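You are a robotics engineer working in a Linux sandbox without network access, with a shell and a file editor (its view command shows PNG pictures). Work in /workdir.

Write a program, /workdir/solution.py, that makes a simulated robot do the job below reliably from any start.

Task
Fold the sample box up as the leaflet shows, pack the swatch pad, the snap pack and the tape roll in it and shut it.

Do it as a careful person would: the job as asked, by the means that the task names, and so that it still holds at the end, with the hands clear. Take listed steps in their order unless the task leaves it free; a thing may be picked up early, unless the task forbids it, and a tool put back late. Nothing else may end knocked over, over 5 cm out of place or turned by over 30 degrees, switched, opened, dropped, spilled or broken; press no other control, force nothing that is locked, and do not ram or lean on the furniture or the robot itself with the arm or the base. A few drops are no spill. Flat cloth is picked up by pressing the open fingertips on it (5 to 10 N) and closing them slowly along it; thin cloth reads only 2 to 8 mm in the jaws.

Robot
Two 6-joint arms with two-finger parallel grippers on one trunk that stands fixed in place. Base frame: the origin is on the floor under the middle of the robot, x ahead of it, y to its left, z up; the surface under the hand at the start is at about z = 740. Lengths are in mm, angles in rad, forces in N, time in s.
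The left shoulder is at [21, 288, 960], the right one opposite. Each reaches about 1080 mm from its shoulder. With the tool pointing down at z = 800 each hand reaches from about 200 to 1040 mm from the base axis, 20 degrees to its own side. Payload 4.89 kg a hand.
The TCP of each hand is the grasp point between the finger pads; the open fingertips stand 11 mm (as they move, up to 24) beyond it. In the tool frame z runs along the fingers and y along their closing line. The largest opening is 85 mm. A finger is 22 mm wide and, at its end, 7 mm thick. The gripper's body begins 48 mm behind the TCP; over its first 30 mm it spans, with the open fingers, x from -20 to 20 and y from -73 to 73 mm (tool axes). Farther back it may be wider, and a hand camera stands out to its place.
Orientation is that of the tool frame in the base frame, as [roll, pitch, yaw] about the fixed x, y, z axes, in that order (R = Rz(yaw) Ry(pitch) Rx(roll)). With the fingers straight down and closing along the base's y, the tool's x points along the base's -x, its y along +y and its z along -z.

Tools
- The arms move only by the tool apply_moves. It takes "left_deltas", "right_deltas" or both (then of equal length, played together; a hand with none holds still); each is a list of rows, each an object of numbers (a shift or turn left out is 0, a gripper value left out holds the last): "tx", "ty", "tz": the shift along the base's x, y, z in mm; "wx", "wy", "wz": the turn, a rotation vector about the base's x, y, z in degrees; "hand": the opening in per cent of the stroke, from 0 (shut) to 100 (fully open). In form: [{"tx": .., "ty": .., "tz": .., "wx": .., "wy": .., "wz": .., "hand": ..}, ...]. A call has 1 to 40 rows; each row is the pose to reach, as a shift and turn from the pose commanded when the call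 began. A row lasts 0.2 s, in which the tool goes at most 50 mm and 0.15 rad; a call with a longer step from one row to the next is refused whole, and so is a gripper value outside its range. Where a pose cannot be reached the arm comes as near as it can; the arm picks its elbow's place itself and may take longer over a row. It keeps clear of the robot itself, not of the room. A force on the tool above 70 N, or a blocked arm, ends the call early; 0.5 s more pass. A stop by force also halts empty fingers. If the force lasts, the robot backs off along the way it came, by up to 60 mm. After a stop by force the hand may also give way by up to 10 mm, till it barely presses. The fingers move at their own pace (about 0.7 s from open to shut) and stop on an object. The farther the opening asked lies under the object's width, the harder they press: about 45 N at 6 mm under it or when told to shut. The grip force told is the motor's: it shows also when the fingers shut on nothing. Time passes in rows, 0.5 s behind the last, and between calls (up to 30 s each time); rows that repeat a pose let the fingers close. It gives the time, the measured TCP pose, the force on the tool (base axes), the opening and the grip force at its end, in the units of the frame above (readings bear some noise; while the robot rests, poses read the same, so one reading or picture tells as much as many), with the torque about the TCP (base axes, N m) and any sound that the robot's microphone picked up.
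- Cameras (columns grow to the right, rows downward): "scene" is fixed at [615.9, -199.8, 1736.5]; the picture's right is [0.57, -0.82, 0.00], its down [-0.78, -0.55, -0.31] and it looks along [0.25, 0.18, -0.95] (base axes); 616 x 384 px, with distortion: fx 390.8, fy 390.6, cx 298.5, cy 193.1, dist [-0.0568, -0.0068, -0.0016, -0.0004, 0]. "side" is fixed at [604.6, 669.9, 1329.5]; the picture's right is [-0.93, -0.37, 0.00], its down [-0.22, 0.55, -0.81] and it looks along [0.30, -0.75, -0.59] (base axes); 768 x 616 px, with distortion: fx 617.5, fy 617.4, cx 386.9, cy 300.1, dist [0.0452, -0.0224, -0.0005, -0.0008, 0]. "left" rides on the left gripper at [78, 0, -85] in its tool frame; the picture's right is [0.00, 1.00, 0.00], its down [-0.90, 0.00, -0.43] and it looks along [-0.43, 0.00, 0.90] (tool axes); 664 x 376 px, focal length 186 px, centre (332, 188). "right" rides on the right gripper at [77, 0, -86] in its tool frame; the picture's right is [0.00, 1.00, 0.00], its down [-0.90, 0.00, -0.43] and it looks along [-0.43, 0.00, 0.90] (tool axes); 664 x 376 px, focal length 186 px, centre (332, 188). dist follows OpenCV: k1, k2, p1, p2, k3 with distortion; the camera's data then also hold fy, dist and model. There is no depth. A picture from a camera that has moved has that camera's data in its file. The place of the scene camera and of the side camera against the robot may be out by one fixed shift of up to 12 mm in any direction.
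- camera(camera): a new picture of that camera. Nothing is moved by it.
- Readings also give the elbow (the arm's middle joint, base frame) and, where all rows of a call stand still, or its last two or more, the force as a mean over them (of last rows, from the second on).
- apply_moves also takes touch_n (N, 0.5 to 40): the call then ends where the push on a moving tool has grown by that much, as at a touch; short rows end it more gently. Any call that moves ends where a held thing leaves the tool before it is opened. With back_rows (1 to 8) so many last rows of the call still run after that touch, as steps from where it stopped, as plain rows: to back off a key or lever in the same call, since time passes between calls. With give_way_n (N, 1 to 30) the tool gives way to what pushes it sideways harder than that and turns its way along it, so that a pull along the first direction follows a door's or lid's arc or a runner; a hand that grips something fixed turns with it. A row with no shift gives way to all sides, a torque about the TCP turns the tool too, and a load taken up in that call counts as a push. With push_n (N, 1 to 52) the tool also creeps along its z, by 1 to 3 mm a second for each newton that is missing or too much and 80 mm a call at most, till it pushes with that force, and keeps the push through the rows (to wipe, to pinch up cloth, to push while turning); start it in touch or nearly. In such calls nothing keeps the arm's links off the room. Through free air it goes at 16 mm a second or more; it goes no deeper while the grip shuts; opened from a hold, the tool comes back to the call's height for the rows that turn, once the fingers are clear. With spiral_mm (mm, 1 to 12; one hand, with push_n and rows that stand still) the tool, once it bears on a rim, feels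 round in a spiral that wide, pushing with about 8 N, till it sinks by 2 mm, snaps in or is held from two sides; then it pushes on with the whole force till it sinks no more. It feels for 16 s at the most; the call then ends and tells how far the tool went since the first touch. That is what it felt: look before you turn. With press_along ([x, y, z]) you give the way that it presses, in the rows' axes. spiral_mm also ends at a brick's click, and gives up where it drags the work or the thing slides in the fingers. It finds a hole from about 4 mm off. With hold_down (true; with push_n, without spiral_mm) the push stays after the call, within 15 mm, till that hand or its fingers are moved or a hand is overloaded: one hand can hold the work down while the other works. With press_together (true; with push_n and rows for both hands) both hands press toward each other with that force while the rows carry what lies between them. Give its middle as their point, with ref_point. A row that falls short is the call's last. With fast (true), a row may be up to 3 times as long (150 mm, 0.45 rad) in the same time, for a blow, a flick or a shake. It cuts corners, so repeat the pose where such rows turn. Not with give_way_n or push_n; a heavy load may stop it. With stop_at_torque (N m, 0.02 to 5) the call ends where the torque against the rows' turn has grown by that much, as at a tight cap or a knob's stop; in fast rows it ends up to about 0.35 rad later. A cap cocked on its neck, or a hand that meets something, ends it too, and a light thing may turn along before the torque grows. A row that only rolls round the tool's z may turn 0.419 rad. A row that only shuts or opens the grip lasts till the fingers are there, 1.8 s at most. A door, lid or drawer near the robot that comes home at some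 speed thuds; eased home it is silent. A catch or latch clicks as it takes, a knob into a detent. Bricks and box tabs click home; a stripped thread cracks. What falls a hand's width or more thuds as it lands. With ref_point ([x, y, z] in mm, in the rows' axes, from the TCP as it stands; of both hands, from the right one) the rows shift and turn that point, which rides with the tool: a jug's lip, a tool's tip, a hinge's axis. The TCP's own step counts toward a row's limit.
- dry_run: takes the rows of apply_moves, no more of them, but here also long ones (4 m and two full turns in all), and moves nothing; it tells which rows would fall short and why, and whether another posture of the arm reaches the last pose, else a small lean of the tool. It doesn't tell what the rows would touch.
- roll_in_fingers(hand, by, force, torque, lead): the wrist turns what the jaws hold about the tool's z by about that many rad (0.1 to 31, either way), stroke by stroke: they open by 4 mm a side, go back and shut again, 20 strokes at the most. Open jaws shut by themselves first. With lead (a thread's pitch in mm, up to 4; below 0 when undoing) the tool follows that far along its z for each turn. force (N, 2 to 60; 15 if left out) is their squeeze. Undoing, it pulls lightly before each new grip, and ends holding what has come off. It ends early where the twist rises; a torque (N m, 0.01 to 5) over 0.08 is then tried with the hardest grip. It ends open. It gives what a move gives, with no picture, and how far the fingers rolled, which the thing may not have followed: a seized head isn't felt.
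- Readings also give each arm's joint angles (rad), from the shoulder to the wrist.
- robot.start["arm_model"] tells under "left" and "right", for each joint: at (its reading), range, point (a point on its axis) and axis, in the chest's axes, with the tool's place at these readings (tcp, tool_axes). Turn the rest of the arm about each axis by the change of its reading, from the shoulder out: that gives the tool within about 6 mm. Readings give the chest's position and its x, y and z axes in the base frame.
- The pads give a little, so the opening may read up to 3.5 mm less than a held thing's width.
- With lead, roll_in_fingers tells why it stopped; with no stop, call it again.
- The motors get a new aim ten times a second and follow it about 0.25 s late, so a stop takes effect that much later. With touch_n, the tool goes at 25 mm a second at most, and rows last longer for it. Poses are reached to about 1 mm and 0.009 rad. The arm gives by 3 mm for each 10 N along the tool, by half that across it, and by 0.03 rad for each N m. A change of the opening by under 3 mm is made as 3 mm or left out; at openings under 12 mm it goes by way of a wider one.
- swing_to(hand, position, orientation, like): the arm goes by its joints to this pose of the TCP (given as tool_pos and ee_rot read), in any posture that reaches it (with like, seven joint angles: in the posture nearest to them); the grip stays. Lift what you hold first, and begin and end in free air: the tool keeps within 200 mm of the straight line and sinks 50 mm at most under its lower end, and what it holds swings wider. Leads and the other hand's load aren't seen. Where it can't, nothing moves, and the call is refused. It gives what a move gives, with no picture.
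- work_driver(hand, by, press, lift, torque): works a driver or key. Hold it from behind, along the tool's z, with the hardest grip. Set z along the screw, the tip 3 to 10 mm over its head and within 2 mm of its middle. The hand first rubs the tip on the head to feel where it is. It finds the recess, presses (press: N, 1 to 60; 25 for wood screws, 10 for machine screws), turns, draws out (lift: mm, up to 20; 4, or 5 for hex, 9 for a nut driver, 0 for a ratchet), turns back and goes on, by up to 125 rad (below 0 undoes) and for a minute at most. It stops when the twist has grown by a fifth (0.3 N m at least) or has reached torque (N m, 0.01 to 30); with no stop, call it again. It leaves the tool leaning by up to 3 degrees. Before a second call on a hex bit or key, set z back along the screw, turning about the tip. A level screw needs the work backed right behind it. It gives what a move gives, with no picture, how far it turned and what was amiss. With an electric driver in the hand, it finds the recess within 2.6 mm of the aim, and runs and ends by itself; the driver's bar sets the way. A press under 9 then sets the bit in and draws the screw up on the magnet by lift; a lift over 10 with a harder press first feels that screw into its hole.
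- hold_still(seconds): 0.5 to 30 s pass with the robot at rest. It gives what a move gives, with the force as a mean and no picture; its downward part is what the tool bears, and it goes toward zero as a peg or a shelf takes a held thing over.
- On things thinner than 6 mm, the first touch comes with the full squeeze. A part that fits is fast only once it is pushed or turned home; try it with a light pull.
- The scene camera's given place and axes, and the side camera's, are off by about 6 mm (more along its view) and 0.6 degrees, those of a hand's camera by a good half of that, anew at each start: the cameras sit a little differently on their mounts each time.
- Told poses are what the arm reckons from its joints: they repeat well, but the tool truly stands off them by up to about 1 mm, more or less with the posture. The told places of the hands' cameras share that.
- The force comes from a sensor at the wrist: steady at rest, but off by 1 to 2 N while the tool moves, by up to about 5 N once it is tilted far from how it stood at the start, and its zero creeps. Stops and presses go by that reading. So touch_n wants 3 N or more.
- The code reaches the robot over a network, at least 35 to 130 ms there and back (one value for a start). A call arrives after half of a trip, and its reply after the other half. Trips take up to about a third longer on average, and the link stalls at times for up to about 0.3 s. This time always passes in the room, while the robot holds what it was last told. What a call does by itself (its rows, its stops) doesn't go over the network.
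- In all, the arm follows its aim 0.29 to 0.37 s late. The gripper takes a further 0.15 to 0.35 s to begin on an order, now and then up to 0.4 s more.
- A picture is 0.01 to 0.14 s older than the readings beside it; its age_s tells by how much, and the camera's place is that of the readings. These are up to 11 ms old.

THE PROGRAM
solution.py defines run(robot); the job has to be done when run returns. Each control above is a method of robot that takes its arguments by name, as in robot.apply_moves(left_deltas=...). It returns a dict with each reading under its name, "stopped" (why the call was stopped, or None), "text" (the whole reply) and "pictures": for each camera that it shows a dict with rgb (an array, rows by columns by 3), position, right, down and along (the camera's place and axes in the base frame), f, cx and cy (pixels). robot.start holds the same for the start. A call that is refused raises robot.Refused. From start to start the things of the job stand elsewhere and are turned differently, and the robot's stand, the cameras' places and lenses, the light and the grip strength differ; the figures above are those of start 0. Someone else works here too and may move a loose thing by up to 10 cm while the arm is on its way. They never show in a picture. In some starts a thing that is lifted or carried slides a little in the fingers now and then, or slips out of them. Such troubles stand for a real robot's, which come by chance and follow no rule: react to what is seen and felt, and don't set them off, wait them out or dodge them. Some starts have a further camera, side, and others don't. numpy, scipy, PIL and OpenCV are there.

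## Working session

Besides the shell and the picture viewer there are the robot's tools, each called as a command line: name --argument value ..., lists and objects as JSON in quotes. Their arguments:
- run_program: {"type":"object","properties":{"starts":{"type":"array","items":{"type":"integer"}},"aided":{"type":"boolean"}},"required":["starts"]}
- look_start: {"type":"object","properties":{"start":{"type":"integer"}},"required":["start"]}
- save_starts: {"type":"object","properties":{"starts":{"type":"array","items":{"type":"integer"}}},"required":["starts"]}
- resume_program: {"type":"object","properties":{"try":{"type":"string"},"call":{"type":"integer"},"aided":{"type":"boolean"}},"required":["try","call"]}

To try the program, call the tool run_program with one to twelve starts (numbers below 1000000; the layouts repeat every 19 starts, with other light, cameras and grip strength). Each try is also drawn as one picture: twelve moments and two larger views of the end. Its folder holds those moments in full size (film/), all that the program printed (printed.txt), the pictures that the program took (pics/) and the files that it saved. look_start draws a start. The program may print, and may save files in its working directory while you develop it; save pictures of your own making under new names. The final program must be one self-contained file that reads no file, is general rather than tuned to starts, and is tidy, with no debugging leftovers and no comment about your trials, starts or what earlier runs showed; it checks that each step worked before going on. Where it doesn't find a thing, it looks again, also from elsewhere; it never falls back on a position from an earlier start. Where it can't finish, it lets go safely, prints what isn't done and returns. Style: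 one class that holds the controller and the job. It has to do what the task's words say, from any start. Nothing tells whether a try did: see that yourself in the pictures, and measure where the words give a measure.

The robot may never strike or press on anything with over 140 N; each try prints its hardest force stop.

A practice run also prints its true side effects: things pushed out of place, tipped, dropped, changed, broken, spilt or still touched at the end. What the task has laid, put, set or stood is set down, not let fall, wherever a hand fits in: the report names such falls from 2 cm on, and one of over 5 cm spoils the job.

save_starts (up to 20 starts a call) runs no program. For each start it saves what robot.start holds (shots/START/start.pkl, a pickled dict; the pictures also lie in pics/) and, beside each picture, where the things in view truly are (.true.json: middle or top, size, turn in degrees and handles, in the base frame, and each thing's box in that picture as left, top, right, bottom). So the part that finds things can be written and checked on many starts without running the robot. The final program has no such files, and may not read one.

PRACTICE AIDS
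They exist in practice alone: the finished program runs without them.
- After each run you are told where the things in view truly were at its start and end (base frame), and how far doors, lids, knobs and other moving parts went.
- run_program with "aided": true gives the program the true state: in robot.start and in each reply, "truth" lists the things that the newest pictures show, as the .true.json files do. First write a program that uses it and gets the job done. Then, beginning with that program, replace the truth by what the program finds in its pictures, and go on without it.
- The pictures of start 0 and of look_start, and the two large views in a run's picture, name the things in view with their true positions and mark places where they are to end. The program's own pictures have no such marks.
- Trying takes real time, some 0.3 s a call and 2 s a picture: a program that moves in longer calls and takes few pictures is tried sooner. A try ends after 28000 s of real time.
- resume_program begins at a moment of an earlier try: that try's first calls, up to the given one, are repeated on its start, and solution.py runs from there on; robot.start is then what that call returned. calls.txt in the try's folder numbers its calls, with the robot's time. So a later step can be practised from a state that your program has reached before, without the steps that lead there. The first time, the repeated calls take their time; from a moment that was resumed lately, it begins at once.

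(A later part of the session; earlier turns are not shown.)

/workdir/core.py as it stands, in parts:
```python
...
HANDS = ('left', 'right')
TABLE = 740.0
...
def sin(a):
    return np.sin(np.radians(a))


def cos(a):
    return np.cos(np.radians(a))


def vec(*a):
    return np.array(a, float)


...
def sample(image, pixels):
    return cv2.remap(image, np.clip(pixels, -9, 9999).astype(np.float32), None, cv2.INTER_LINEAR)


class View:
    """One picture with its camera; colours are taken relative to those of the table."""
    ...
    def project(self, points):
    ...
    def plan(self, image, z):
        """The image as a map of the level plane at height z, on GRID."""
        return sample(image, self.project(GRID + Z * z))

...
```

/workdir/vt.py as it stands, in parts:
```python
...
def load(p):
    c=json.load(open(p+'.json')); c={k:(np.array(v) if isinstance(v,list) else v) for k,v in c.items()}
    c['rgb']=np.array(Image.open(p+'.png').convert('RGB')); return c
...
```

```bash
cd /workdir && sed -n 760,1062p core.py; cat dev.py full_dev.py ed.py L
```

```text
    def fold_ear(self, hand, sx, upto, tilt):
        """Sweeps the ear round, touching it low down so that the side keeps its lean."""
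        sy = self.own(hand)[1]
        def at(a):
            radius, lean, height = (np.interp(a, [70, 125], v) for v in ([44, 38], [tilt, 0], [9, 20]))
            inward = radius * sin(a) - 1.5 * cos(a) - 7 * np.clip(3 * cos(a), -1, 1)
            ahead = radius * cos(a) + 1.5 * sin(a) + 11 * np.clip(3 * sin(a), -1, 1)
            return self.pose(vec(sx * (86.5 - inward), sy * (78.2 + ahead), height), self.own(hand), lean, sx * X)
        self.travel(hand, at(-30), gap=0)
        self.play({hand: [at(a) for a in np.linspace(-30, upto, 16)]}, step=10)
        self.call('hold_still', seconds=10)
        self.play({hand: [at(a) for a in np.linspace(upto, 75, 6)]}, step=15)

    def pin_base(self):
        """Pins the base for the work at the front, unless it is still held."""
        if self.force(self.back)[2] < 20:
            self.stand_by(self.front)
            self.pin(self.back, 0, 55, Y)

    def fold_front_ears(self):
        hand = self.front
        self.pin_base()
        for sx in (1, -1):
            self.fold_ear(hand, sx, 150, 16)
            def at(x):
                return self.pose(vec(sx * x, -40, 35), -Y)
            self.travel(hand, at(132))
            self.play({hand: [at(96.7), at(96.7), at(96.7), at(122)]}, step=10)
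            self.stand_by(hand)
            self.locate(hand, new={('ear', sx, -1): 86})

    def bend_inner_wall(self):
        hand = self.front
        self.pin_base()
        self.peel(hand, vec(0, -134, 0), -Y, 52.5, -Y, 68, press=0.7)
        self.sweep(hand, vec(0, -134, 0), -Y, 52.5, 125, -Y, radius=28)
        self.stand_by(hand)
        self.locate(hand, new={'wall top': 54})

    def raise_front(self):
        hand = self.front
        self.pin_base()
        self.peel(hand, vec(0, -81.5, 0), -Y, 52.6, -Y, 72, clear=35)
        self.stand_by(hand)
        self.locate(hand, new={'front wall': 34})

    def roll_front(self):
        """One finger stands the front wall up while the other rolls the inner wall over the ears."""
        hand = self.front
        def at(y, z, lean, gap):
            return self.pose(vec(0, y + gap / 2 * cos(lean), z + gap / 2 * sin(lean)), -X, lean, -Y, gap)
        self.pin_base()
        self.travel(hand, at(-190, 20, 50, 85), gap=85, height=110)
        self.play({hand: at(-135, 13, 50, 85)}, step=10)
        self.play({hand: [at(y, z, 50, 85) for y, z in ((-116, 17), (-101, 32), (-90, 37), (-83, 38))]}, step=6)
        for z, lean, gap in ((38, 50, 70), (38, 50, 55), (38, 50, 40), (38, 15, 40), (38, 15, 32), (38, 0, 32)):
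            self.play({hand: at(-83, z, lean, gap)}, gaps={hand: gap}, step=3, turn=0.07)
        for _ in range(5):
            self.play({hand: at(-83, 7, 0, 32)}, gaps={hand: 32}, step=3)
            self.play({hand: at(-82, 7, 0, 10)}, gaps={hand: 0}, step=2.5, rest=4)
            self.call('hold_still', seconds=4)
            if self.now[hand + '_finger_gap'] < 12:
                break
        self.play({}, gaps={hand: 30})
        self.play({hand: at(-83, 66, 0, 10)}, step=15)
        self.play({}, gaps={hand: 0})
        self.play({hand: at(-83, 45, 0, 10)}, step=2, touch_n=5)
        self.press(hand, 30)
        self.lift_off(hand)
        if self.clicks < 2:
            raise Halt('the tabs have not clicked home')
        self.lift_off(self.back)
        self.stand_by(hand)
        self.locate(hand, new=dict.fromkeys([*self.folds, 'inner wall'], 89.5))

    def fold_back_ears(self):
        self.stand_by(self.back)
        self.pin_wall()
        self.locate(self.back, leeway=12)
        for sx in (1, -1):
            self.fold_ear(self.back, sx, 155, 5)
            self.stand_by(self.back)
            self.locate(self.back, new={('ear', sx, 1): 96})
        self.lift_off(self.front)

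    def fold_wing(self, sx):
        self.stand_by(self.back, 400)
        self.pin(self.front, -sx * 45, 205, -sx * X)
        crease = vec(sx * 82, 224, 0)
        self.peel(self.back, crease, sx * X, 40, -X, 55)
        self.sweep(self.back, crease, sx * X, 40, 160, Y, radius=28, dwell=10)
        self.stand_by(self.back, 400)
        self.lift_off(self.front)
        self.locate(self.back, new={('wing', sx): 90})

    def fold_flap(self):
        self.stand_by(self.back, 400)
        self.pin(self.front, 0, 205, -Y)
        crease = vec(0, 285.7, 0)
        self.peel(self.back, crease, Y, 41.8, Y, 55)
        self.sweep(self.back, crease, Y, 41.8, 110, Y, radius=30)
        self.stand_by(self.back, 400)
        self.lift_off(self.front)
        self.locate(self.back, new={'flap': 55})

    def raise_back(self):
        """Takes the lid by a wing and swings it up about the back wall's crease."""
        hand = self.back
        def at(a, away=0):
            tip = vec(-82, 81.5, 1.5) + Rot.from_rotvec(X * np.radians(a)).apply(vec(0, 118 + away * sin(54), 16 + away * cos(54)))
            return self.pose(tip, -Y, 54 - a, Y)
        self.stand_by(self.front)
        self.stand_by(hand, 300)
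        self.pin_wall()
        self.locate(hand, leeway=12)
        self.travel(hand, at(0), gap=30)
        self.play({}, gaps={hand: 0}, rest=2)
        if not 1 < self.now[hand + '_finger_gap'] < 6:
            raise Halt('the wing is not between the fingers')
        self.play({hand: [at(a) for a in np.linspace(0, 90, 19)]}, step=15)
        self.call('hold_still', seconds=10)
        self.play({hand: [at(a) for a in np.linspace(90, 45, 10)]}, step=15)
        self.play({}, gaps={hand: 30}, rest=2)
        self.play({hand: at(45, 90)}, step=20)
        self.lift_off(self.front)
        self.stand_by(hand, 400)
        self.stand_by(self.front)
        self.locate(self.front, new={'back wall': 41})

    # Packing

    def inside(self, point):
        return 'inner wall' in self.folds and np.all(np.abs(self.local(point)[:2]) < 80)

    def slide(self, hand, name, shift, lean):
        """Slides a thing under a fingertip."""
        spot, angle = self.things[name]
        home = self.home(hand, spot)
        def at(share, h):
            tip = self.local(spot) + shift * share + 7 * (sin(lean) * Z - cos(lean) * home * (lean > 0)) + Z * h
            return self.pose(tip, np.cross(home, Z) if lean else home, lean, home)
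        self.travel(hand, at(0, 12), gap=0, height=45)
        if not self.feel(hand, at(0, -10)):
            return
        depth = self.aim[hand][0][2] - at(0, 0)[0][2] - 2.5
        self.play({hand: [at(0, depth), at(0, depth), at(1, depth), at(1, depth), at(1, 50)]}, step=8)
        self.things[name] = (spot + self.axes @ shift, angle)

    def take(self, hand, name):
        """Grips the thing by its long sides, after drawing it nearer if it lies too far off."""
        length, width, _ = THINGS[name]
        for again in range(6):
            hand = self.find(name) if again else hand
            spot, angle = self.things[name]
            home = self.home(hand, spot)
            turns = angle + np.arange(0, 360, 180 if length > width else 30)
            cameras = sorted((self.axes.T @ vec(cos(a), sin(a), 0) for a in turns), key=lambda camera: -camera @ home)
            grips = [self.pose(self.local(spot) - Z * 14, camera, gap=width) for camera in cameras]
            grip = next((grip for grip in grips if self.route(hand, grip, {}, 40)), None)
            if not grip:
                self.slide(hand, name, 70 * home, 35)
                continue
            self.travel(hand, grip, gap=width + 22, height=40)
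            self.play({}, gaps={hand: width - 6}, rest=2)
            if width - 4.5 < self.now[hand + '_finger_gap'] < width + 5:
                self.carrier = hand
                return
            self.play({}, gaps={hand: 85})
        raise Halt('the %s cannot be gripped' % name)

    def release(self):
        """Lowers what is carried till it touches, and lets go of it."""
        hand = self.carrier
        self.feel(hand, self.shifted(hand, Z * (2 - self.tip(hand)[2])), step=4)
        self.carrier = None
        self.play({}, gaps={hand: self.now[hand + '_finger_gap'] + 10}, rest=2)
        self.play({hand: self.shifted(hand, 70 * Z)}, step=15)

    def set_down(self, name, spot, cameras, height):
        hand = self.carrier
        poses = [self.pose(vec(*spot, height), camera, gap=THINGS[name][1]) for camera in cameras]
        self.travel_to_any(hand, sorted(poses, key=lambda pose: (pose[1] * self.aim[hand][1].inv()).magnitude()), height=height)
        self.things[name] = (self.origin + self.axes @ vec(*spot, 19), 0)
        self.release()

    def pack(self, name):
        slot = THINGS[name][2]
        for _ in range(5):
            hand = self.find(name)
            spot = self.things[name][0]
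            miss = vec(*slot, 19) - self.local(spot)
            if np.linalg.norm(miss) < 10:
                return
            if self.inside(spot):
                self.slide(hand, name, miss, 0)
            else:
                self.take(hand, name)
                self.set_down(name, slot, (Y, -Y), 68)
        raise Halt('the %s does not come to lie in the box' % name)

    def shut(self):
        back, front = self.back, self.front
        def upper(y, z, lean, gap):
            return self.pose(vec(0, y + gap / 2 * cos(lean), z - gap / 2 * sin(lean)), -X, lean, Y, gap)
        def behind(a):
            radius = np.interp(a, [40, 90], [185, 125])
            return upper(84.5 + radius * cos(a), radius * sin(a) - 6, np.interp(a, [65, 90], [73, 66]), 0)
        def astride(opening, radius=52):
            y, z = 81.5 - radius * cos(opening) + 1.5 * sin(opening), 52.6 + radius * sin(opening) + 1.5 * cos(opening)
            gap = np.hypot(83 - y, z - 30)
            self.play({back: upper(y, z, np.degrees(np.arctan2(z - 30, 83 - y)), gap)}, gaps={back: gap}, step=5, turn=0.06)
        def corner(y, z):
            return self.pose(vec(0, y - 11 * cos(15), z - 11 * sin(15)), -Y, 15, -Y)
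        self.stand_by(front)
        self.stand_by(back, 400)
        self.locate(front)
        self.pin_wall()
        self.travel(back, upper(330, 85, 73, 0), gap=0)
        self.play({back: [behind(a) for a in np.linspace(29, 90, 12)]}, step=15)
        for opening in (60, 48, 36):
            astride(opening)
        self.lift_off(front, 25)
        self.play({front: [self.shifted(front, -40 * Y), corner(-112, 80)]}, step=15)
        for extra in (0, 2, 4):
            astride(21)
            self.play({front: [corner(-112, 115), corner(-88, 100)]}, step=10)
            self.play({front: [corner(-61.5 - 33 * cos(a), 107.5 - 33 * sin(a)) for a in (30, 50, 70, 88)]}, step=5)
            self.play({front: corner(-66 + extra, 62)}, step=4)
            astride(12)
            astride(6)
            self.play({front: [corner(-90, 64), corner(-90, 115), corner(-35, 115)]}, step=10)
            if self.play({front: corner(-40, 59.5)}, step=4, touch_n=15) or self.tip(front)[2] < 66:
                break
            self.play({front: corner(-35, 125)})
        self.play({back: self.shifted(back, vec(0, 60, 60))})
        self.stand_by(front)
        self.stand_by(back, 400)
        shut = {'back wall': 88, 'lid': 92, 'flap': 88, ('wing', 1): 90, ('wing', -1): 90}
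        view = self.locate(front, new=shut)
        lid = max(range(92, 50, -3), key=lambda a: view.agreement(self.place, {**self.folds, **shut, 'lid': a}) + 20 * a)
        self.debug = 'lid', 0, 100, [view.agreement(self.place, {**self.folds, **shut, 'lid': a}) for a in (95, 92, 89, 86, 83)]
        self.report()
        if lid < 89:
            raise Halt('the lid stands ajar')

    # The job

    def let_go(self):
        """Sets down what is carried and lifts both hands off the work."""
        for hand in HANDS:
            try:
                if hand == self.carrier:
                    self.release()
                elif 1.5 < self.now[hand + '_finger_gap'] < 25:
                    self.play({}, gaps={hand: 32}, rest=2)
                self.lift_off(hand, max(5, 130 - self.tip(hand)[2]))
            except (Halt, self.robot.Refused) as reason:
                print('The %s hand cannot be lifted: %s.' % (hand, reason))

    def recover(self):
        """Finds the box again after a failed step, and brings it back to its berth while its lid lies flat."""
        if 'back wall' in self.folds:
            self.survey()
            self.stand_by(self.front)
            self.locate(self.front)
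        else:
            self.make_room()
            self.square_up()

    def steps(self):
        return [('set the blank right', self.set_up),
                ('fold up the near side', self.fold_side, -1),
                ('fold up the far side', self.fold_side, 1),
                ('fold in the front ears', self.fold_front_ears),
                ('bend the inner wall', self.bend_inner_wall),
                ('raise the front wall', self.raise_front),
                ('roll in the inner wall', self.roll_front),
                ('fold in the back ears', self.fold_back_ears),
                ('fold the far wing', self.fold_wing, 1),
                ('fold the near wing', self.fold_wing, -1),
                ('fold the flap', self.fold_flap),
                ('raise the back wall', self.raise_back),
                *[('pack the ' + name, self.pack, name) for name in THINGS],
                ('shut the lid', self.shut)]

    def run(self):
        steps, failures = self.steps(), 0
        while steps and failures < 5:
            title, step, *args = steps[0]
            try:
                if failures and step != self.set_up:
                    self.recover()
                step(*args)
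                steps, failures = steps[1:], 0
            except (Halt, self.robot.Refused) as reason:
                print('Could not %s: %s.' % (title, reason))
                failures += 1
                self.let_go()
        print('Not done: %s.' % ', '.join(step[0] for step in steps) if steps else 'The box is folded, packed and shut.')


def run(robot):
    Job(robot).run()
import numpy as np, pickle
from core import *
np.set_printoptions(precision=1, suppress=True, linewidth=200)
SH={'sample box '+k:v for k,v in {'left side':'Ls','right side':'Rs','left front ear':'Lfe','right front ear':'Rfe','front wall':'FW','wall top':'WT','inner wall':'IW','left back ear':'Lbe','right back ear':'Rbe','back wall':'BW','lid':'Lid','left lid wing':'Lw','right lid wing':'Rw','lid flap':'Flap'}.items()}
PIV={'Ls':(-86.5,0),'Rs':(86.5,0),'FW':(0,-81.5),'BW':(0,81.5)}
def say(*a): open('log.txt','a').write(' '.join(map(str,a))+'\n')
class Stop(Exception): pass
class Dev(Job):
    def __init__(s, robot):
        super().__init__(robot); s.reply=robot.start; s.n=0; s.last={}; s.ang={}; s.quiet=False
    def arm_model(s): return s.robot.start.get('arm_model') or pickle.load(open('/workdir/shots/0/start.pkl','rb'))['arm_model']
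    def truth(s): return {SH.get(t['name'],t['name']):t for t in s.reply.get('truth',[])}
    def true_pose(s):
        T=s.truth(); b=T['sample box']; A=[(0,0)]; B=[b['centre'][:2]]
        pv=dict(PIV)
        if 'BW' in T and abs(T['BW']['now'])<2:
            pv['Lid']=(0,132.6)
            if 'Lid' in T and abs(T['Lid']['now'])<2: pv.update(Flap=(0,285.7),Lw=(-82,209.3),Rw=(82,209.3))
        if 'FW' in T and abs(T['FW']['now'])<2: pv['WT']=(0,-132.6)
        for k,v in pv.items():
            if k in T: A.append(v); B.append(T[k]['pivot'][:2])
        A=np.array(A)@[1,1j]; B=np.array(B)@[1,1j]
        q=np.sum((B-B.mean())*np.conj(A-A.mean()))+3000*np.exp(1j*np.radians(b['yaw'])); q/=abs(q); o=B.mean()-q*A.mean()
        return o.real,o.imag,np.degrees(np.angle(q))
    def frame(s): s.set_box(vec(*s.true_pose()))
    def call(s,name,**args):
        o=s.reply=super().call(name,**args); s.n+=1
        t=f'{s.n:3d} '+(name[:4]+args.get('camera','') if name!='apply_moves' else '')
        if hasattr(s,'axes'):
            for h in HANDS:
                if h+'_deltas' in args or np.linalg.norm(o.get(h+'_wrist_force',0))>4:
                    t+=f" {h[0] if h+'_deltas' not in args else h[0].upper()}{s.tip(h).round(1) if getattr(s,'fine',0) else s.tip(h).round().astype(int)}F{s.force(h).round().astype(int)}"+(f"g{o[h+'_finger_gap']:.0f}"+(f"/{o[h+'_grip_force']:.0f}N" if o[h+'_grip_force']>3 else '') if o[h+'_finger_gap']>1 else '')
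            T=s.truth()
            if 'sample box' in T:
                x,y,a=s.true_pose(); e=s.axes.T@(vec(x,y,TABLE)-s.origin); da=(a-np.degrees(np.arctan2(-s.axes[0,1],s.axes[1,1]))+180)%360-180
                if max(abs(e[0]),abs(e[1]),abs(da)*2)>1.5: t+=f' box({e[0]:.0f},{e[1]:.0f},{da:.1f})'
                if T['sample box']['tilt']: t+=f" tilt{T['sample box']['tilt']}"
            for k,x in T.items():
                if 'now' in x:
                    s.ang[k]=x['now']
                    if abs(x['now']-s.last.get(k,0))>1.5: t+=f" {k}={x['now']:.0f}"; s.last[k]=x['now']
        if getattr(s,'least',99)<15: t+=f' clear={s.least:.0f}'
        if o['stopped']: t+=' STOP '+('touch' if 'as much as was asked' in o['stopped'] else o['stopped'])
        for k in o:
            if k.startswith(('left_','right_','chest','text','stopped','time_s','truth','pictures','taken')) or 'allow a turn' in k: continue
            t+=f' [{k}: {o[k]}]'
        open('full.txt','a').write(' '.join(t.split()).replace('[ ','[')+'\n')
        if not s.quiet or '[' in t.split('F[')[-1].replace('[heard: click, click]','') or ' STOP s' in t and 'left the tool' not in t: say(' '.join(t.split()).replace('[ ','['))
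        return o
    def pic(s,c): return s.call('camera',camera=c)['pictures'][c]
    def angles(s): say('ANG',' '.join(f'{k}={v:.0f}' for k,v in s.ang.items() if abs(v)>1))
    def view(s,c):
        v=super().view(c); s.k=getattr(s,'k',0)+1
        s.tp=vec(*s.true_pose()) if 'sample box' in s.truth() else None
        pickle.dump(dict(cam=c,pic=v.picture,sph=np.vstack([s.body(h,s.joints(h)) for h in HANDS]),mount=s.mounts[c],place=s.place,folds=dict(s.folds),true=s.tp,ang=dict(s.ang),truth=s.truth()),open(f'view{s.k:02d}.pkl','wb'))
        return v
    def fit(s,views,place,*a,**k):
        r=super().fit(views,place,*a,**k)
        e=None if s.tp is None else (r[0]-s.tp+[0,0,180])%[1e9,1e9,360] if 0 else r[0]-s.tp
        if e is not None: e[2]=(e[2]+180)%360-180
        if r[3]<0.7 or (e is not None and np.abs(e*(1,1,3)).max()>(3.3 if views[0].size[0]==376 else 20)): say(f'{s.n} fit v{s.k} err',e if e is not None else r[0],f'share {r[3]:.2f} of {sum(m[3] for m in s.debug[0])}',r[2] if 'mount' in k else np.round(list(r[1].values())).astype(int))
        return r
    def report(s,name=None):
        if name:
            t=s.truth().get(name); f=s.things[name]
            if f and t:
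                if np.abs(f[0][:2]-t['centre'][:2]).max()>3.5 or name!='tape roll' and abs((f[1]-t['yaw']+90)%180-90)>3: say(f'{s.n} v{s.k}',name,'at',t['centre'],'err',f[0][:2]-t['centre'][:2],round((f[1]-t['yaw']+90)%180-90))
            else: say(f'{s.n} v{s.k}',name,f,t and t['centre'])
        elif (s.debug[1]<0.3 or np.abs(s.debug[2]).max()>22) if s.debug[0]=='under fingers' else (s.debug[1]<0.6*s.debug[2]-20): say('  ',*[np.round(x,2) if not isinstance(x,(str,tuple)) else x for x in s.debug])
    first=0
    KEEP=('mounts','folds','things','place','edge','clicks')
    def restore(s,run,i):
        import glob
        d=pickle.load(open(glob.glob(f'/workdir/runs/{run}*/state{i}.pkl')[0],'rb')); s.__dict__.update(d); s.reply=s.robot.start; s.set_box(s.place); s.first=i
    def steps(s):
        def wrap(i,title,f,a):
            def g():
                pickle.dump({k:getattr(s,k,None) for k in s.KEEP+('n',)},open(f'state{i}.pkl','wb')); n0=s.n; b=dict(s.ang); f0=dict(s.folds)
                try: f(*a)
                except Exception as e:
                    import traceback
                    say('!! step',i,'from',n0,'at',s.n,repr(e),[(x.name,x.lineno) for x in traceback.extract_tb(e.__traceback__)[1:]]); s.angles(); s.fails=getattr(s,'fails',0)+1
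                    if s.fails>getattr(s,'allow',0): raise Stop()
                    raise
                open('log.txt','a').write(f'#{i}@{n0} '+','.join(f'{k}{v:.0f}' for k,v in s.ang.items() if abs(v-b.get(k,v if s.first==i else 0))>2.5 and not (i==6 and abs(v-89.5)<1.5))+''.join(f'~{v:.0f}' for k,v in s.folds.items() if k not in f0)+' ')
            return g
        L=[(t,wrap(i,t,f,a)) for i,(t,f,*a) in enumerate(super().steps())]
        s.set_up=L[0][1]
        return L[getattr(s,'first',0):getattr(s,'upto',99)]
    def peel(s,*a,**k):
        n=s.n; super().peel(*a,**k)
        if s.n-n>13: open('log.txt','a').write(f'(peels {round((s.n-n-1)/8)}) ')
    def slide(s,hand,name,shift,lean):
        super().slide(hand,name,shift,lean); open('log.txt','a').write(f'(slide {name} {s.n}) ')
    def set_down(s,name,spot,c,h):
        if h<50: open('log.txt','a').write(f'(park {name} {s.n} {s.things[name][0][:2].round()}->{(s.origin+s.axes@vec(*spot,0))[:2].round()}) ')
        super().set_down(name,spot,c,h)
    def drag(s,g):
        open('log.txt','a').write('d'); super().drag(g)
    def run(s):
        try: super().run()
        except Stop: pass
        s.call('hold_still',seconds=20); s.call('camera',camera='scene'); say('end',s.n,s.now['time_s'])
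        s.angles()
import sys; sys.path.insert(0,'/workdir')
from dev import *
def run(robot):
    d=Dev(robot); d.quiet=True; d.allow=3; d.run()
class Ed:
    def __init__(s,f='/workdir/core.py'): s.f=f; s.s=open(f).read()
    def rep(s,a,b):
        assert s.s.count(a)>=1,a
        s.s=s.s.replace(a,b)
    def between(s,a,b,new):
        i=s.s.index(a); j=s.s.index(b,i) if b else len(s.s); s.s=s.s[:i]+new+s.s[j:]
    def save(s): open(s.f,'w').write(s.s)
#!/bin/bash
# L [n newest runs]
for r in $(ls -d /workdir/runs/* | sort | tail -${1:-1}); do echo "=== $(basename $r)"; cat $r/log.txt; grep -A12 Traceback $r/printed.txt | tail -4 | cut -c1-200; done
```

run_program --starts '[0,13]' --aided true

```text
start 0: the program ran to its end; ended at 1188 s after 495 calls; force stops 0; side effects: none; picture: runs/054_start0/film.png
truly, at the start (base frame, mm): sample box middle [781.0, -58.0, 741.0], turned 18.0 degrees; swatch pad middle [1035.0, 188.0, 749.0], turned -120.0 degrees; sample box inside top [780.0, -56.0, 743.0], turned 18.0 degrees; snap pack middle [742.0, -346.0, 749.0], turned -94.0 degrees; tape roll middle [896.0, -335.0, 750.0], turned -147.0 degrees; sample box left lid wing middle [619.0, 113.0, 741.0], turned to 0.0 degrees (shut 90.0, open 0.0); sample box left back ear middle [641.0, 9.0, 741.0], turned to 0.0 degrees (shut 90.0, open 0.0); sample box lid flap middle [686.0, 234.0, 741.0], turned to 0.0 degrees (shut 90.0, open 0.0); sample box lid middle [716.0, 141.0, 741.0], turned to 0.0 degrees (shut 90.0, open 0.0); sample box left front ear middle [707.0, -194.0, 741.0], turned to -0.0 degrees (shut 90.0, open 0.0); sample box back wall middle [748.0, 44.0, 741.0], turned to -0.0 degrees (shut 90.0, open 0.0); sample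 box left side middle [674.0, -92.0, 741.0], turned to 0.0 degrees (shut 90.0, open 0.0); sample box inner wall middle [831.0, -214.0, 741.0], turned to -0.0 degrees (shut 90.0, open 0.0); sample box right lid wing middle [812.0, 176.0, 741.0], turned to 0.0 degrees (shut 90.0, open 0.0); sample box wall top middle [823.0, -187.0, 741.0], turned to -0.0 degrees (shut 90.0, open 0.0); sample box front wall middle [814.0, -160.0, 741.0], turned to -0.0 degrees (shut 90.0, open 0.0)
truly, at the end (base frame, mm): sample box middle [696.0, -77.0, 741.0], turned -1.0 degrees; swatch pad middle [660.0, -87.0, 752.0], turned -88.0 degrees; sample box inside top [696.0, -75.0, 743.0], turned -1.0 degrees; snap pack middle [728.0, -103.0, 752.0], turned -91.0 degrees; tape roll middle [727.0, -39.0, 753.0], turned -56.0 degrees; sample box wall top middle [695.0, -156.0, 792.0], turned to 92.3 degrees (shut 90.0, open 0.0); sample box front wall middle [695.0, -159.0, 767.0], turned to 89.4 degrees (shut 90.0, open 0.0); sample box right front ear middle [753.0, -156.0, 767.0], turned to 89.6 degrees (shut 90.0, open 0.0); sample box inner wall middle [695.0, -152.0, 767.0], turned to 86.9 degrees (shut 90.0, open 0.0); sample box lid flap middle [695.0, -147.0, 771.0], turned to 86.9 degrees (shut 90.0, open 0.0); sample box left front ear middle [638.0, -155.0, 767.0], turned to 89.6 degrees (shut 90.0, open 0.0); sample box lid middle [696.0, -70.0, 792.0], turned to 92.8 degrees (shut 90.0, open 0.0); sample box right lid wing middle [778.0, -74.0, 772.0], turned to 89.3 degrees (shut 90.0, open 0.0); sample box right side middle [783.0, -78.0, 767.0], turned to 89.5 degrees (shut 90.0, open 0.0); sample box left lid wing middle [614.0, -72.0, 772.0], turned to 89.7 degrees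 (shut 90.0, open 0.0); sample box left side middle [609.0, -76.0, 767.0], turned to 89.5 degrees (shut 90.0, open 0.0)
truly, parts that move: sample box left lid wing turns from 90 (shut) to 0 (open) degrees: 0 at the start, 0 to 152.4 on the way, 89.7 at the end; sample box left back ear turns from 90 (shut) to 0 (open) degrees: 0 at the start, -6.6 to 159.3 on the way, 89.4 at the end; sample box lid flap turns from 90 (shut) to 0 (open) degrees: 0 at the start, 0 to 105.4 on the way, 86.9 at the end; sample box lid turns from 90 (shut) to 0 (open) degrees: 0 at the start, -1 to 92.8 on the way, 92.8 at the end; sample box left front ear turns from 90 (shut) to 0 (open) degrees: -0 at the start, -6.6 to 141.5 on the way, 89.6 at the end; sample box back wall turns from 90 (shut) to 0 (open) degrees: -0 at the start, -0.1 to 90.7 on the way, 87.5 at the end; sample box left side turns from 90 (shut) to 0 (open) degrees: 0 at the start, 0 to 137.8 on the way, 89.5 at the end; sample box inner wall turns from 90 (shut) to 0 (open) degrees: -0 at the start, -0 to 108.3 on the way, 86.9 at the end
The box is folded, packed and shut.

start 13: the program ran to its end; ended at 1076 s after 455 calls; force stops 0; side effects: none; picture: runs/054_start13/film.png
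truly, at the start (base frame, mm): sample box middle [754.0, 22.0, 741.0], turned 12.0 degrees; swatch pad middle [685.0, 431.0, 749.0], turned -133.0 degrees; sample box inside top [753.0, 23.0, 743.0], turned 12.0 degrees; snap pack middle [670.0, -221.0, 749.0], turned 141.0 degrees; tape roll middle [747.0, -333.0, 750.0], turned -158.0 degrees; sample box left front ear middle [666.0, -106.0, 741.0], turned to -0.0 degrees (shut 90.0, open 0.0); sample box left side middle [644.0, -1.0, 741.0], turned to 0.0 degrees (shut 90.0, open 0.0); sample box lid flap middle [692.0, 322.0, 741.0], turned to 0.0 degrees (shut 90.0, open 0.0); sample box left lid wing middle [611.0, 209.0, 741.0], turned to 0.0 degrees (shut 90.0, open 0.0); sample box lid middle [712.0, 227.0, 741.0], turned to 0.0 degrees (shut 90.0, open 0.0); sample box inner wall middle [787.0, -140.0, 741.0], turned to -0.0 degrees (shut 90.0, open 0.0); sample box wall top middle [781.0, -112.0, 741.0], turned to -0.0 degrees (shut 90.0, open 0.0); sample box front wall middle [775.0, -84.0, 741.0], turned to -0.0 degrees (shut 90.0, open 0.0); sample box right lid wing middle [811.0, 250.0, 741.0], turned to 0.0 degrees (shut 90.0, open 0.0); sample box left back ear middle [623.0, 104.0, 741.0], turned to 0.0 degrees (shut 90.0, open 0.0); sample box back wall middle [732.0, 127.0, 741.0], turned to -0.0 degrees (shut 90.0, open 0.0)
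truly, at the end (base frame, mm): sample box middle [657.0, -78.0, 741.0], turned 4.0 degrees; swatch pad middle [625.0, -93.0, 752.0], turned -86.0 degrees; sample box inside top [657.0, -76.0, 743.0], turned 4.0 degrees; snap pack middle [691.0, -101.0, 752.0], turned 94.0 degrees; tape roll middle [693.0, -38.0, 753.0], turned 117.0 degrees; sample box wall top middle [663.0, -156.0, 793.0], turned to 90.3 degrees (shut 90.0, open 0.0); sample box front wall middle [663.0, -160.0, 767.0], turned to 89.4 degrees (shut 90.0, open 0.0); sample box right front ear middle [720.0, -152.0, 767.0], turned to 89.6 degrees (shut 90.0, open 0.0); sample box inner wall middle [663.0, -153.0, 767.0], turned to 88.9 degrees (shut 90.0, open 0.0); sample box lid flap middle [662.0, -148.0, 771.0], turned to 87.0 degrees (shut 90.0, open 0.0); sample box left front ear middle [606.0, -160.0, 767.0], turned to 89.6 degrees (shut 90.0, open 0.0); sample box lid middle [657.0, -71.0, 792.0], turned to 92.7 degrees (shut 90.0, open 0.0); sample box right lid wing middle [739.0, -68.0, 772.0], turned to 90.0 degrees (shut 90.0, open 0.0); sample box right side middle [744.0, -72.0, 767.0], turned to 89.3 degrees (shut 90.0, open 0.0); sample box left lid wing middle [575.0, -80.0, 772.0], turned to 89.6 degrees (shut 90.0, open 0.0); sample box left side middle [571.0, -84.0, 767.0], turned to 89.3 degrees (shut 90.0, open 0.0)
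truly, parts that move: sample box left front ear turns from 90 (shut) to 0 (open) degrees: -0 at the start, -8.4 to 145.3 on the way, 89.6 at the end; sample box left side turns from 90 (shut) to 0 (open) degrees: 0 at the start, 0 to 138.7 on the way, 89.3 at the end; sample box lid flap turns from 90 (shut) to 0 (open) degrees: 0 at the start, 0 to 104.8 on the way, 87 at the end; sample box left lid wing turns from 90 (shut) to 0 (open) degrees: 0 at the start, 0 to 152.2 on the way, 89.6 at the end; sample box lid turns from 90 (shut) to 0 (open) degrees: 0 at the start, -0.5 to 92.7 on the way, 92.7 at the end; sample box inner wall turns from 90 (shut) to 0 (open) degrees: -0 at the start, -0 to 108.2 on the way, 88.9 at the end; sample box wall top turns from 90 (shut) to 0 (open) degrees: -0 at the start, -0 to 110.9 on the way, 90.3 at the end; sample box front wall turns from 90 (shut) to 0 (open) degrees: -0 at the start, -0 to 90.8 on the way, 89.4 at the end
The box is folded, packed and shut.
```

```bash
cd /workdir && ./L 2
```

```text
=== 054_start0
ddd#0@0  #1@90 Ls82~84 (peels 3) #2@116 Rs82~83 #3@159 Lfe84,Rfe85~86~86 #4@194 IW4,WT57~63 224 fit v27 err [ 0.2  0.7 -0.1] share 0.66 of 156 [83 83 86 86 62 34]
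#5@211 FW35~34 #6@224 IW87,WT92~90 #7@248 Rbe95,Lbe95~96~96 (peels 3) #8@275 Rw90~91 #9@317 Lw91~92 #10@344 Flap56~58 #11@371 Flap52,BW36~36 (slide swatch pad 402) (slide swatch pad 411) #12@393  #13@429  #14@445     lid 0 100 [30487. 30481. 30396. 30155. 29929.]
#15@461 Flap87,Lid93,BW88,Rbe89,Lbe89~89 end 495 1188.1
ANG Lfe=90 IW=87 WT=92 Ls=90 FW=89 Flap=87 Lw=90 Lid=93 Rw=89 BW=88 Rbe=89 Lbe=89 Rs=90 Rfe=90
=== 054_start13
7 v2 snap pack at [670.0, -221.0, 749.0] err [-4.7  0.9] -1
(park snap pack 10 [ 665. -220.]->[ 668. -426.]) dd#0@0  #1@87 Ls82~84 #2@113 Rs82~83 #3@140 Lfe86,Rfe84~86~86 #4@175 IW3,WT58~63 #5@192 FW35~35 #6@205 ~90 #7@232 Lbe95,Rbe92~96~96 #8@259 Rw91~91 #9@285 Lw91~93 #10@312 Flap55~57 #11@339 BW36~37 #12@361  #13@379  411 v44 tape roll at [684.0, -38.0, 753.0] err [-9.8  0. ] 68
(slide tape roll 416) #14@395     lid 0 100 [31476. 31463. 31396. 31182. 30930.]
#15@420 Flap87,Lbe89,Lid93,BW88,Rbe89~89 end 455 1075.9
ANG Lfe=90 Ls=89 IW=89 WT=90 Lw=90 FW=89 Flap=87 Lbe=89 Lid=93 Rfe=90 BW=88 Rs=89 Rw=90 Rbe=89
```

View /workdir/runs/054_start0/film.png

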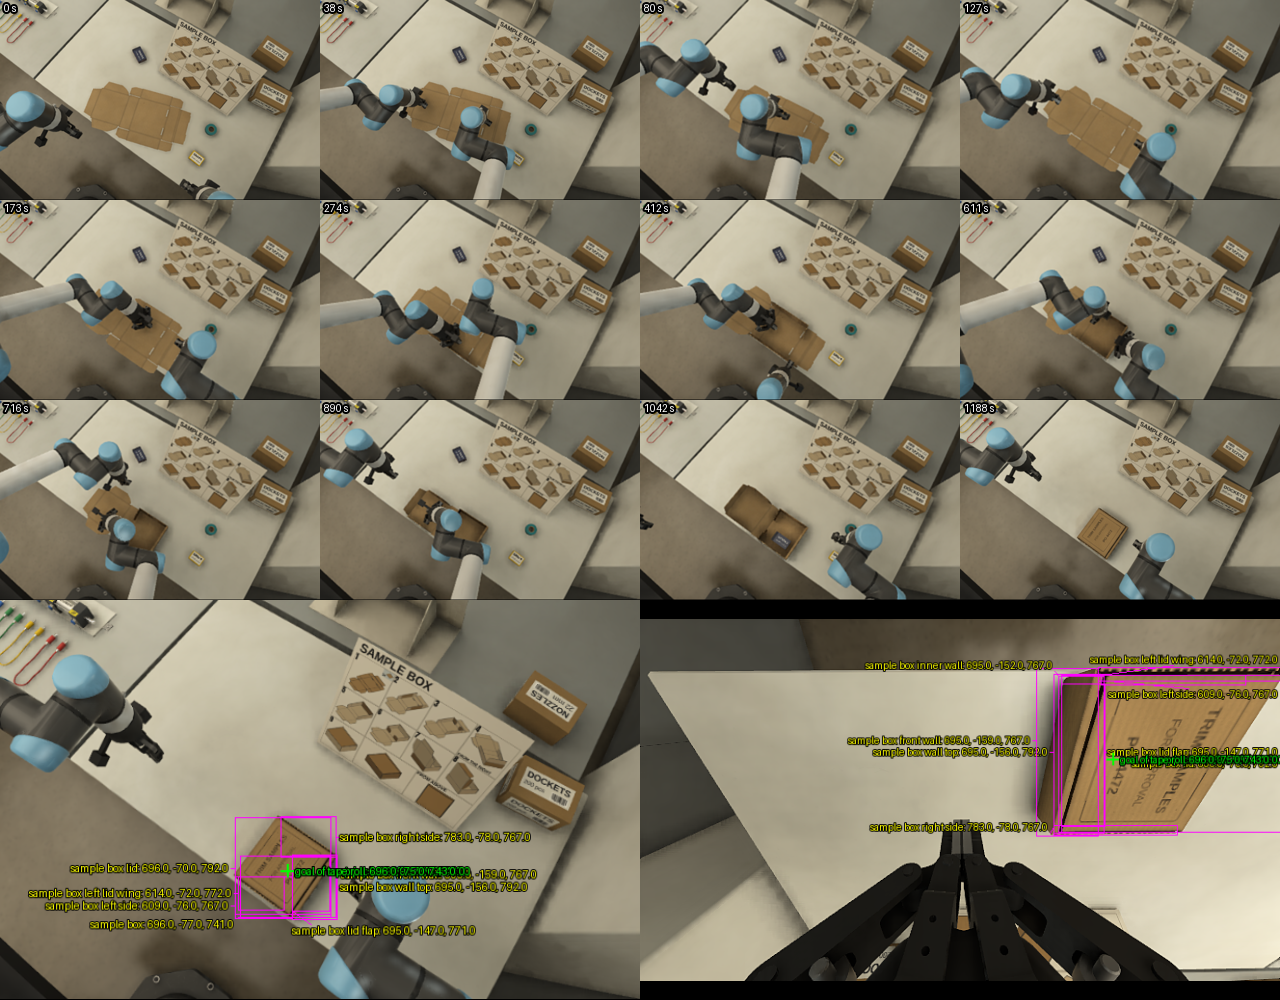

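```bash
cd /workdir && cat ov.py t11.py; python3 - <<'E'
import pickle,cv2,numpy as np
ims=[]
for r,n in (('054_start13',44),('054_start13',45),('052_start8',70),('052_start8',71)):
    d=pickle.load(open(f'/workdir/runs/{r}/view{n:02d}.pkl','rb')); ims.append(d['pic']['rgb'][...,::-1])
cv2.imwrite('/workdir/v/a.png',np.vstack([np.hstack(ims[:2]),np.hstack(ims[2:])]))
E
```

```text
import sys,glob,pickle
from mock import *
# ov.py run n,n,n [cols] [scale]
ims=[]
for n in sys.argv[2].split(','):
    d=pickle.load(open(glob.glob(f'runs/{sys.argv[1]}*/view{int(n):02d}.pkl')[0],'rb'))
    v=View(d['pic'],d['mount'],d['sph']); im=d['pic']['rgb'].copy()
    for m,c in ((v.card,(0,255,0)),(v.silhouette(d['place'],d['folds']),(0,0,255)),(v.free,(255,0,0))):
        cv2.drawContours(im,cv2.findContours((m>.5).astype(np.uint8),cv2.RETR_LIST,cv2.CHAIN_APPROX_NONE)[0],-1,c,1)
    im=cv2.resize(im,(664,376)); cv2.putText(im,n+d['cam'],(5,20),0,.6,(255,255,0),2); ims.append(im)
c=min(len(ims),int(sys.argv[3]) if len(sys.argv)>3 else 2)
while len(ims)%c: ims.append(0*ims[0])
cv2.imwrite('v/a.png',np.vstack([np.hstack(ims[i:i+c]) for i in range(0,len(ims),c)])[...,::-1])
import sys,glob,pickle
from mock import *
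for f in sorted(glob.glob(f'runs/{sys.argv[1]}/view*.pkl')):
    d=pickle.load(open(f,'rb'))
    if d['cam'] in HANDS and 'back wall' not in d['folds'] or d['cam'] not in HANDS and d['sph'][0,0]>500 or 'lid' in d['folds']: continue
    v=View(d['pic'],d['mount'],d['sph']); out=[]
    for n in THINGS:
        t=d['truth'].get(n); r=v.thing(n)
        if d['cam'] in HANDS and (not t or np.linalg.norm(v.position[:2]-t['centre'][:2])>170): continue
        out.append(n[:2]+(str((r[0][:2]-t['centre'][:2]).round().astype(int)) if r and t else f'{"-" if not r else "?"}'))
    if out: print(f[9:-4].replace('start','').replace('/view',':'),d['cam'][0],*out,end=' | ')
```

View /workdir/v/a.png

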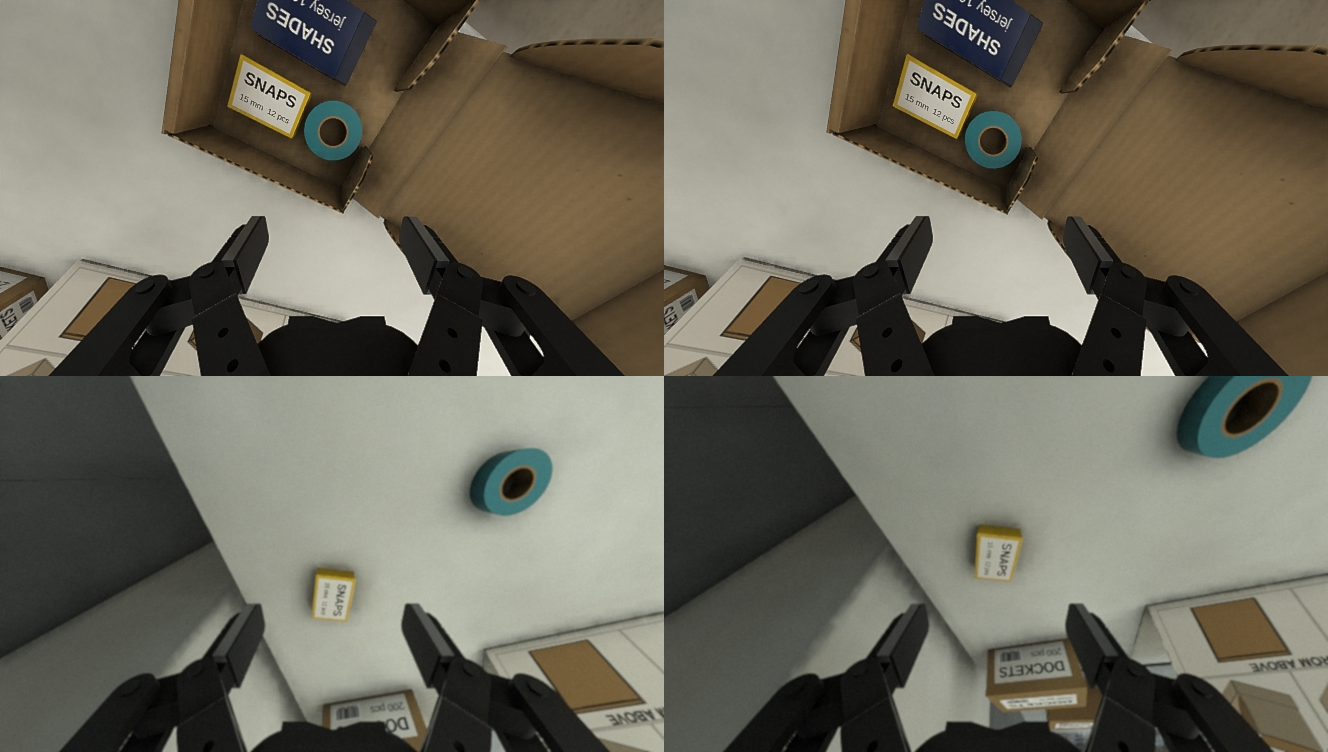

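```bash
cd /workdir && cat > t12.py <<'E'
import sys,glob,pickle
from mock import *
ims=[]
for r,n,name in (('054_start13',44,'tape roll'),('052_start8',70,'snap pack'),('052_start8',71,'snap pack')):
    d=pickle.load(open(f'/workdir/runs/{r}/view{n:02d}.pkl','rb')); s=View(d['pic'],d['mount'],d['sph'])
    colour = {'swatch pad': np.minimum.reduce([s.blue - s.green - 0.09, 0.15 - abs(s.red - s.green), -0.25 - s.green]),
                  'snap pack': s.green - s.blue - 2 * abs(s.red - s.green) - 0.11,
                  'tape roll': s.green - s.red - 0.22}[name]
    m=s.plan(np.where((s.free > 0) & (s.green > -2), colour, -0.1), TABLE + 19)>0
    im=s.plan(d['pic']['rgb'],TABLE+19); c=d['truth'][name]['centre']; i,j=int((c[0]-300)/2),int((c[1]+850)/2)
    a=im[i-35:i+35,j-35:j+35].copy(); b=a.copy(); b[m[i-35:i+35,j-35:j+35]]=(255,0,0)
    ims.append(cv2.resize(np.vstack([a,b]),None,fx=4,fy=4,interpolation=0))
cv2.imwrite('v/a.png',np.hstack(ims)[...,::-1])
E
python3 t12.py
```

```text
(no output)
```

View /workdir/v/a.png

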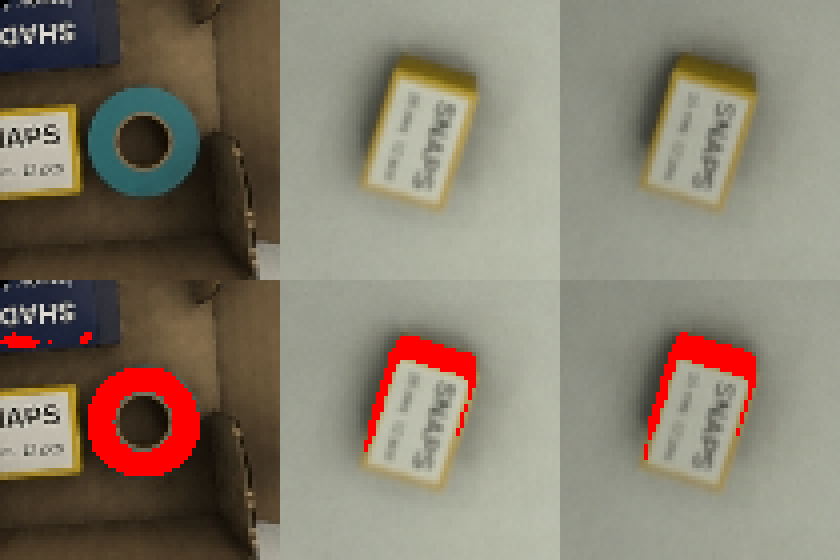

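```bash
cd /workdir && cat t10.py | head -30; ls runs | tail -15; ls shots/0; nproc; free -g | head -2
```

```text
import sys,glob,pickle
from mock import *
D=[pickle.load(open(f,'rb')) for f in sorted(glob.glob(f'runs/046*/view*.pkl'))]
for d in D:
    v=View(d['pic'],np.zeros(7),d['sph']); im=d['pic']['rgb']
    print(d['cam'],(im[0,0]+4.)/v.rgb[0,0],np.median(im[v.card>0],axis=0))
044_start5
045_start5
046_start5
047_start5
048_start5
049_start5
050_start5
051_start5
052_start0
052_start13
052_start8
052_start9
053_start0
054_start0
054_start13
pics
start.pkl
2
               total        used        free      shared  buff/cache   available
Mem:               3           0           3           0           0           3
```

```bash
cd /workdir && cat > t13.py <<'E'
import sys,glob,pickle,json
from mock import *
# colour statistics of the things' tops
for f in sorted(glob.glob(f'runs/05[1-9]*/view*.pkl')):
    d=pickle.load(open(f,'rb'))
    if d['cam'] not in HANDS or 'back wall' not in d['folds'] or 'lid' in d['folds']: continue
    v=None
    for n in ('swatch pad','tape roll'):
        t=d['truth'].get(n)
        if not t or np.linalg.norm(np.array(d['pic']['position'][:2])-t['centre'][:2])>120: continue
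        v=v or View(d['pic'],d['mount'],d['sph'])
        a=np.radians(np.arange(0,360,10)); p=vec(*t['centre'])+np.c_[19*np.cos(a),19*np.sin(a),0*a+10]
        px=v.project(p[None]); r,g,b=[sample(x,px)[0] for x in (v.red,v.green,v.blue)]
        k=g<np.percentile(g,60)
        print(f[5:-4].replace('_start',':').replace('/view',':'),n[:2],'g-r %.2f b-g %.2f g %.2f'%(np.median((g-r)[k]),np.median((b-g)[k]),np.median(g[k])),end=' | ')
E
python3 t13.py
```

```text
051:5:01 sw g-r 0.11 b-g 0.43 g -1.49 | 051:5:02 sw g-r 0.12 b-g 0.45 g -1.51 | 051:5:03 sw g-r 0.09 b-g 0.45 g -1.44 | 051:5:06 sw g-r 0.01 b-g 0.17 g -0.71 | 051:5:07 ta g-r 0.75 b-g 0.09 g -0.64 | 051:5:08 ta g-r 0.76 b-g 0.09 g -0.63 | 051:5:09 sw g-r 0.07 b-g 0.35 g -1.41 | 051:5:09 ta g-r 0.72 b-g 0.09 g -0.58 | 052:13:51 sw g-r 0.16 b-g 0.47 g -1.47 | 052:13:52 sw g-r 0.19 b-g 0.53 g -1.56 | 052:13:54 sw g-r 0.03 b-g 0.20 g -0.71 | 052:13:55 ta g-r 0.79 b-g 0.10 g -0.62 | 052:13:56 sw g-r 0.16 b-g 0.51 g -1.47 | 052:13:56 ta g-r 0.74 b-g 0.10 g -0.54 | 052:8:67 sw g-r 0.11 b-g 0.35 g -1.39 | 052:8:68 sw g-r 0.17 b-g 0.48 g -1.44 | 052:8:72 sw g-r 0.04 b-g 0.21 g -0.81 | 052:8:73 ta g-r 0.75 b-g 0.09 g -0.63 | 052:8:74 sw g-r 0.09 b-g 0.35 g -1.18 | 052:8:74 ta g-r 0.70 b-g 0.10 g -0.46 | 052:9:73 sw g-r 0.13 b-g 0.41 g -1.38 | 052:9:75 sw g-r 0.11 b-g 0.39 g -1.41 | 052:9:76 sw g-r 0.13 b-g 0.44 g -1.50 | 052:9:77 sw g-r 0.19 b-g 0.51 g -1.72 | 052:9:79 sw g-r 0.07 b-g 0.30 g -1.21 | 052:9:80 ta g-r 0.75 b-g 0.11 g -0.49 | 052:9:81 sw g-r 0.06 b-g 0.25 g -1.02 | 052:9:81 ta g-r 0.76 b-g 0.09 g -0.73 | 054:0:41 sw g-r 0.16 b-g 0.46 g -1.58 | 054:0:42 sw g-r 0.14 b-g 0.46 g -1.54 | 054:0:43 sw g-r 0.12 b-g 0.43 g -1.34 | 054:0:45 sw g-r 0.01 b-g 0.16 g -0.52 | 054:0:46 ta g-r 0.76 b-g 0.08 g -0.63 | 054:0:47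 sw g-r 0.09 b-g 0.33 g -1.15 | 054:0:47 ta g-r 0.68 b-g 0.10 g -0.43 | 054:13:39 sw g-r 0.15 b-g 0.44 g -1.44 | 054:13:40 sw g-r 0.19 b-g 0.52 g -1.52 | 054:13:42 sw g-r 0.03 b-g 0.19 g -0.69 | 054:13:43 ta g-r 0.79 b-g 0.09 g -0.62 | 054:13:44 sw g-r 0.16 b-g 0.51 g -1.50 | 054:13:44 ta g-r 0.74 b-g 0.10 g -0.53 | 054:13:45 sw g-r 0.17 b-g 0.48 g -1.49 | 054:13:45 ta g-r 0.67 b-g 0.09 g -0.61 | 
```

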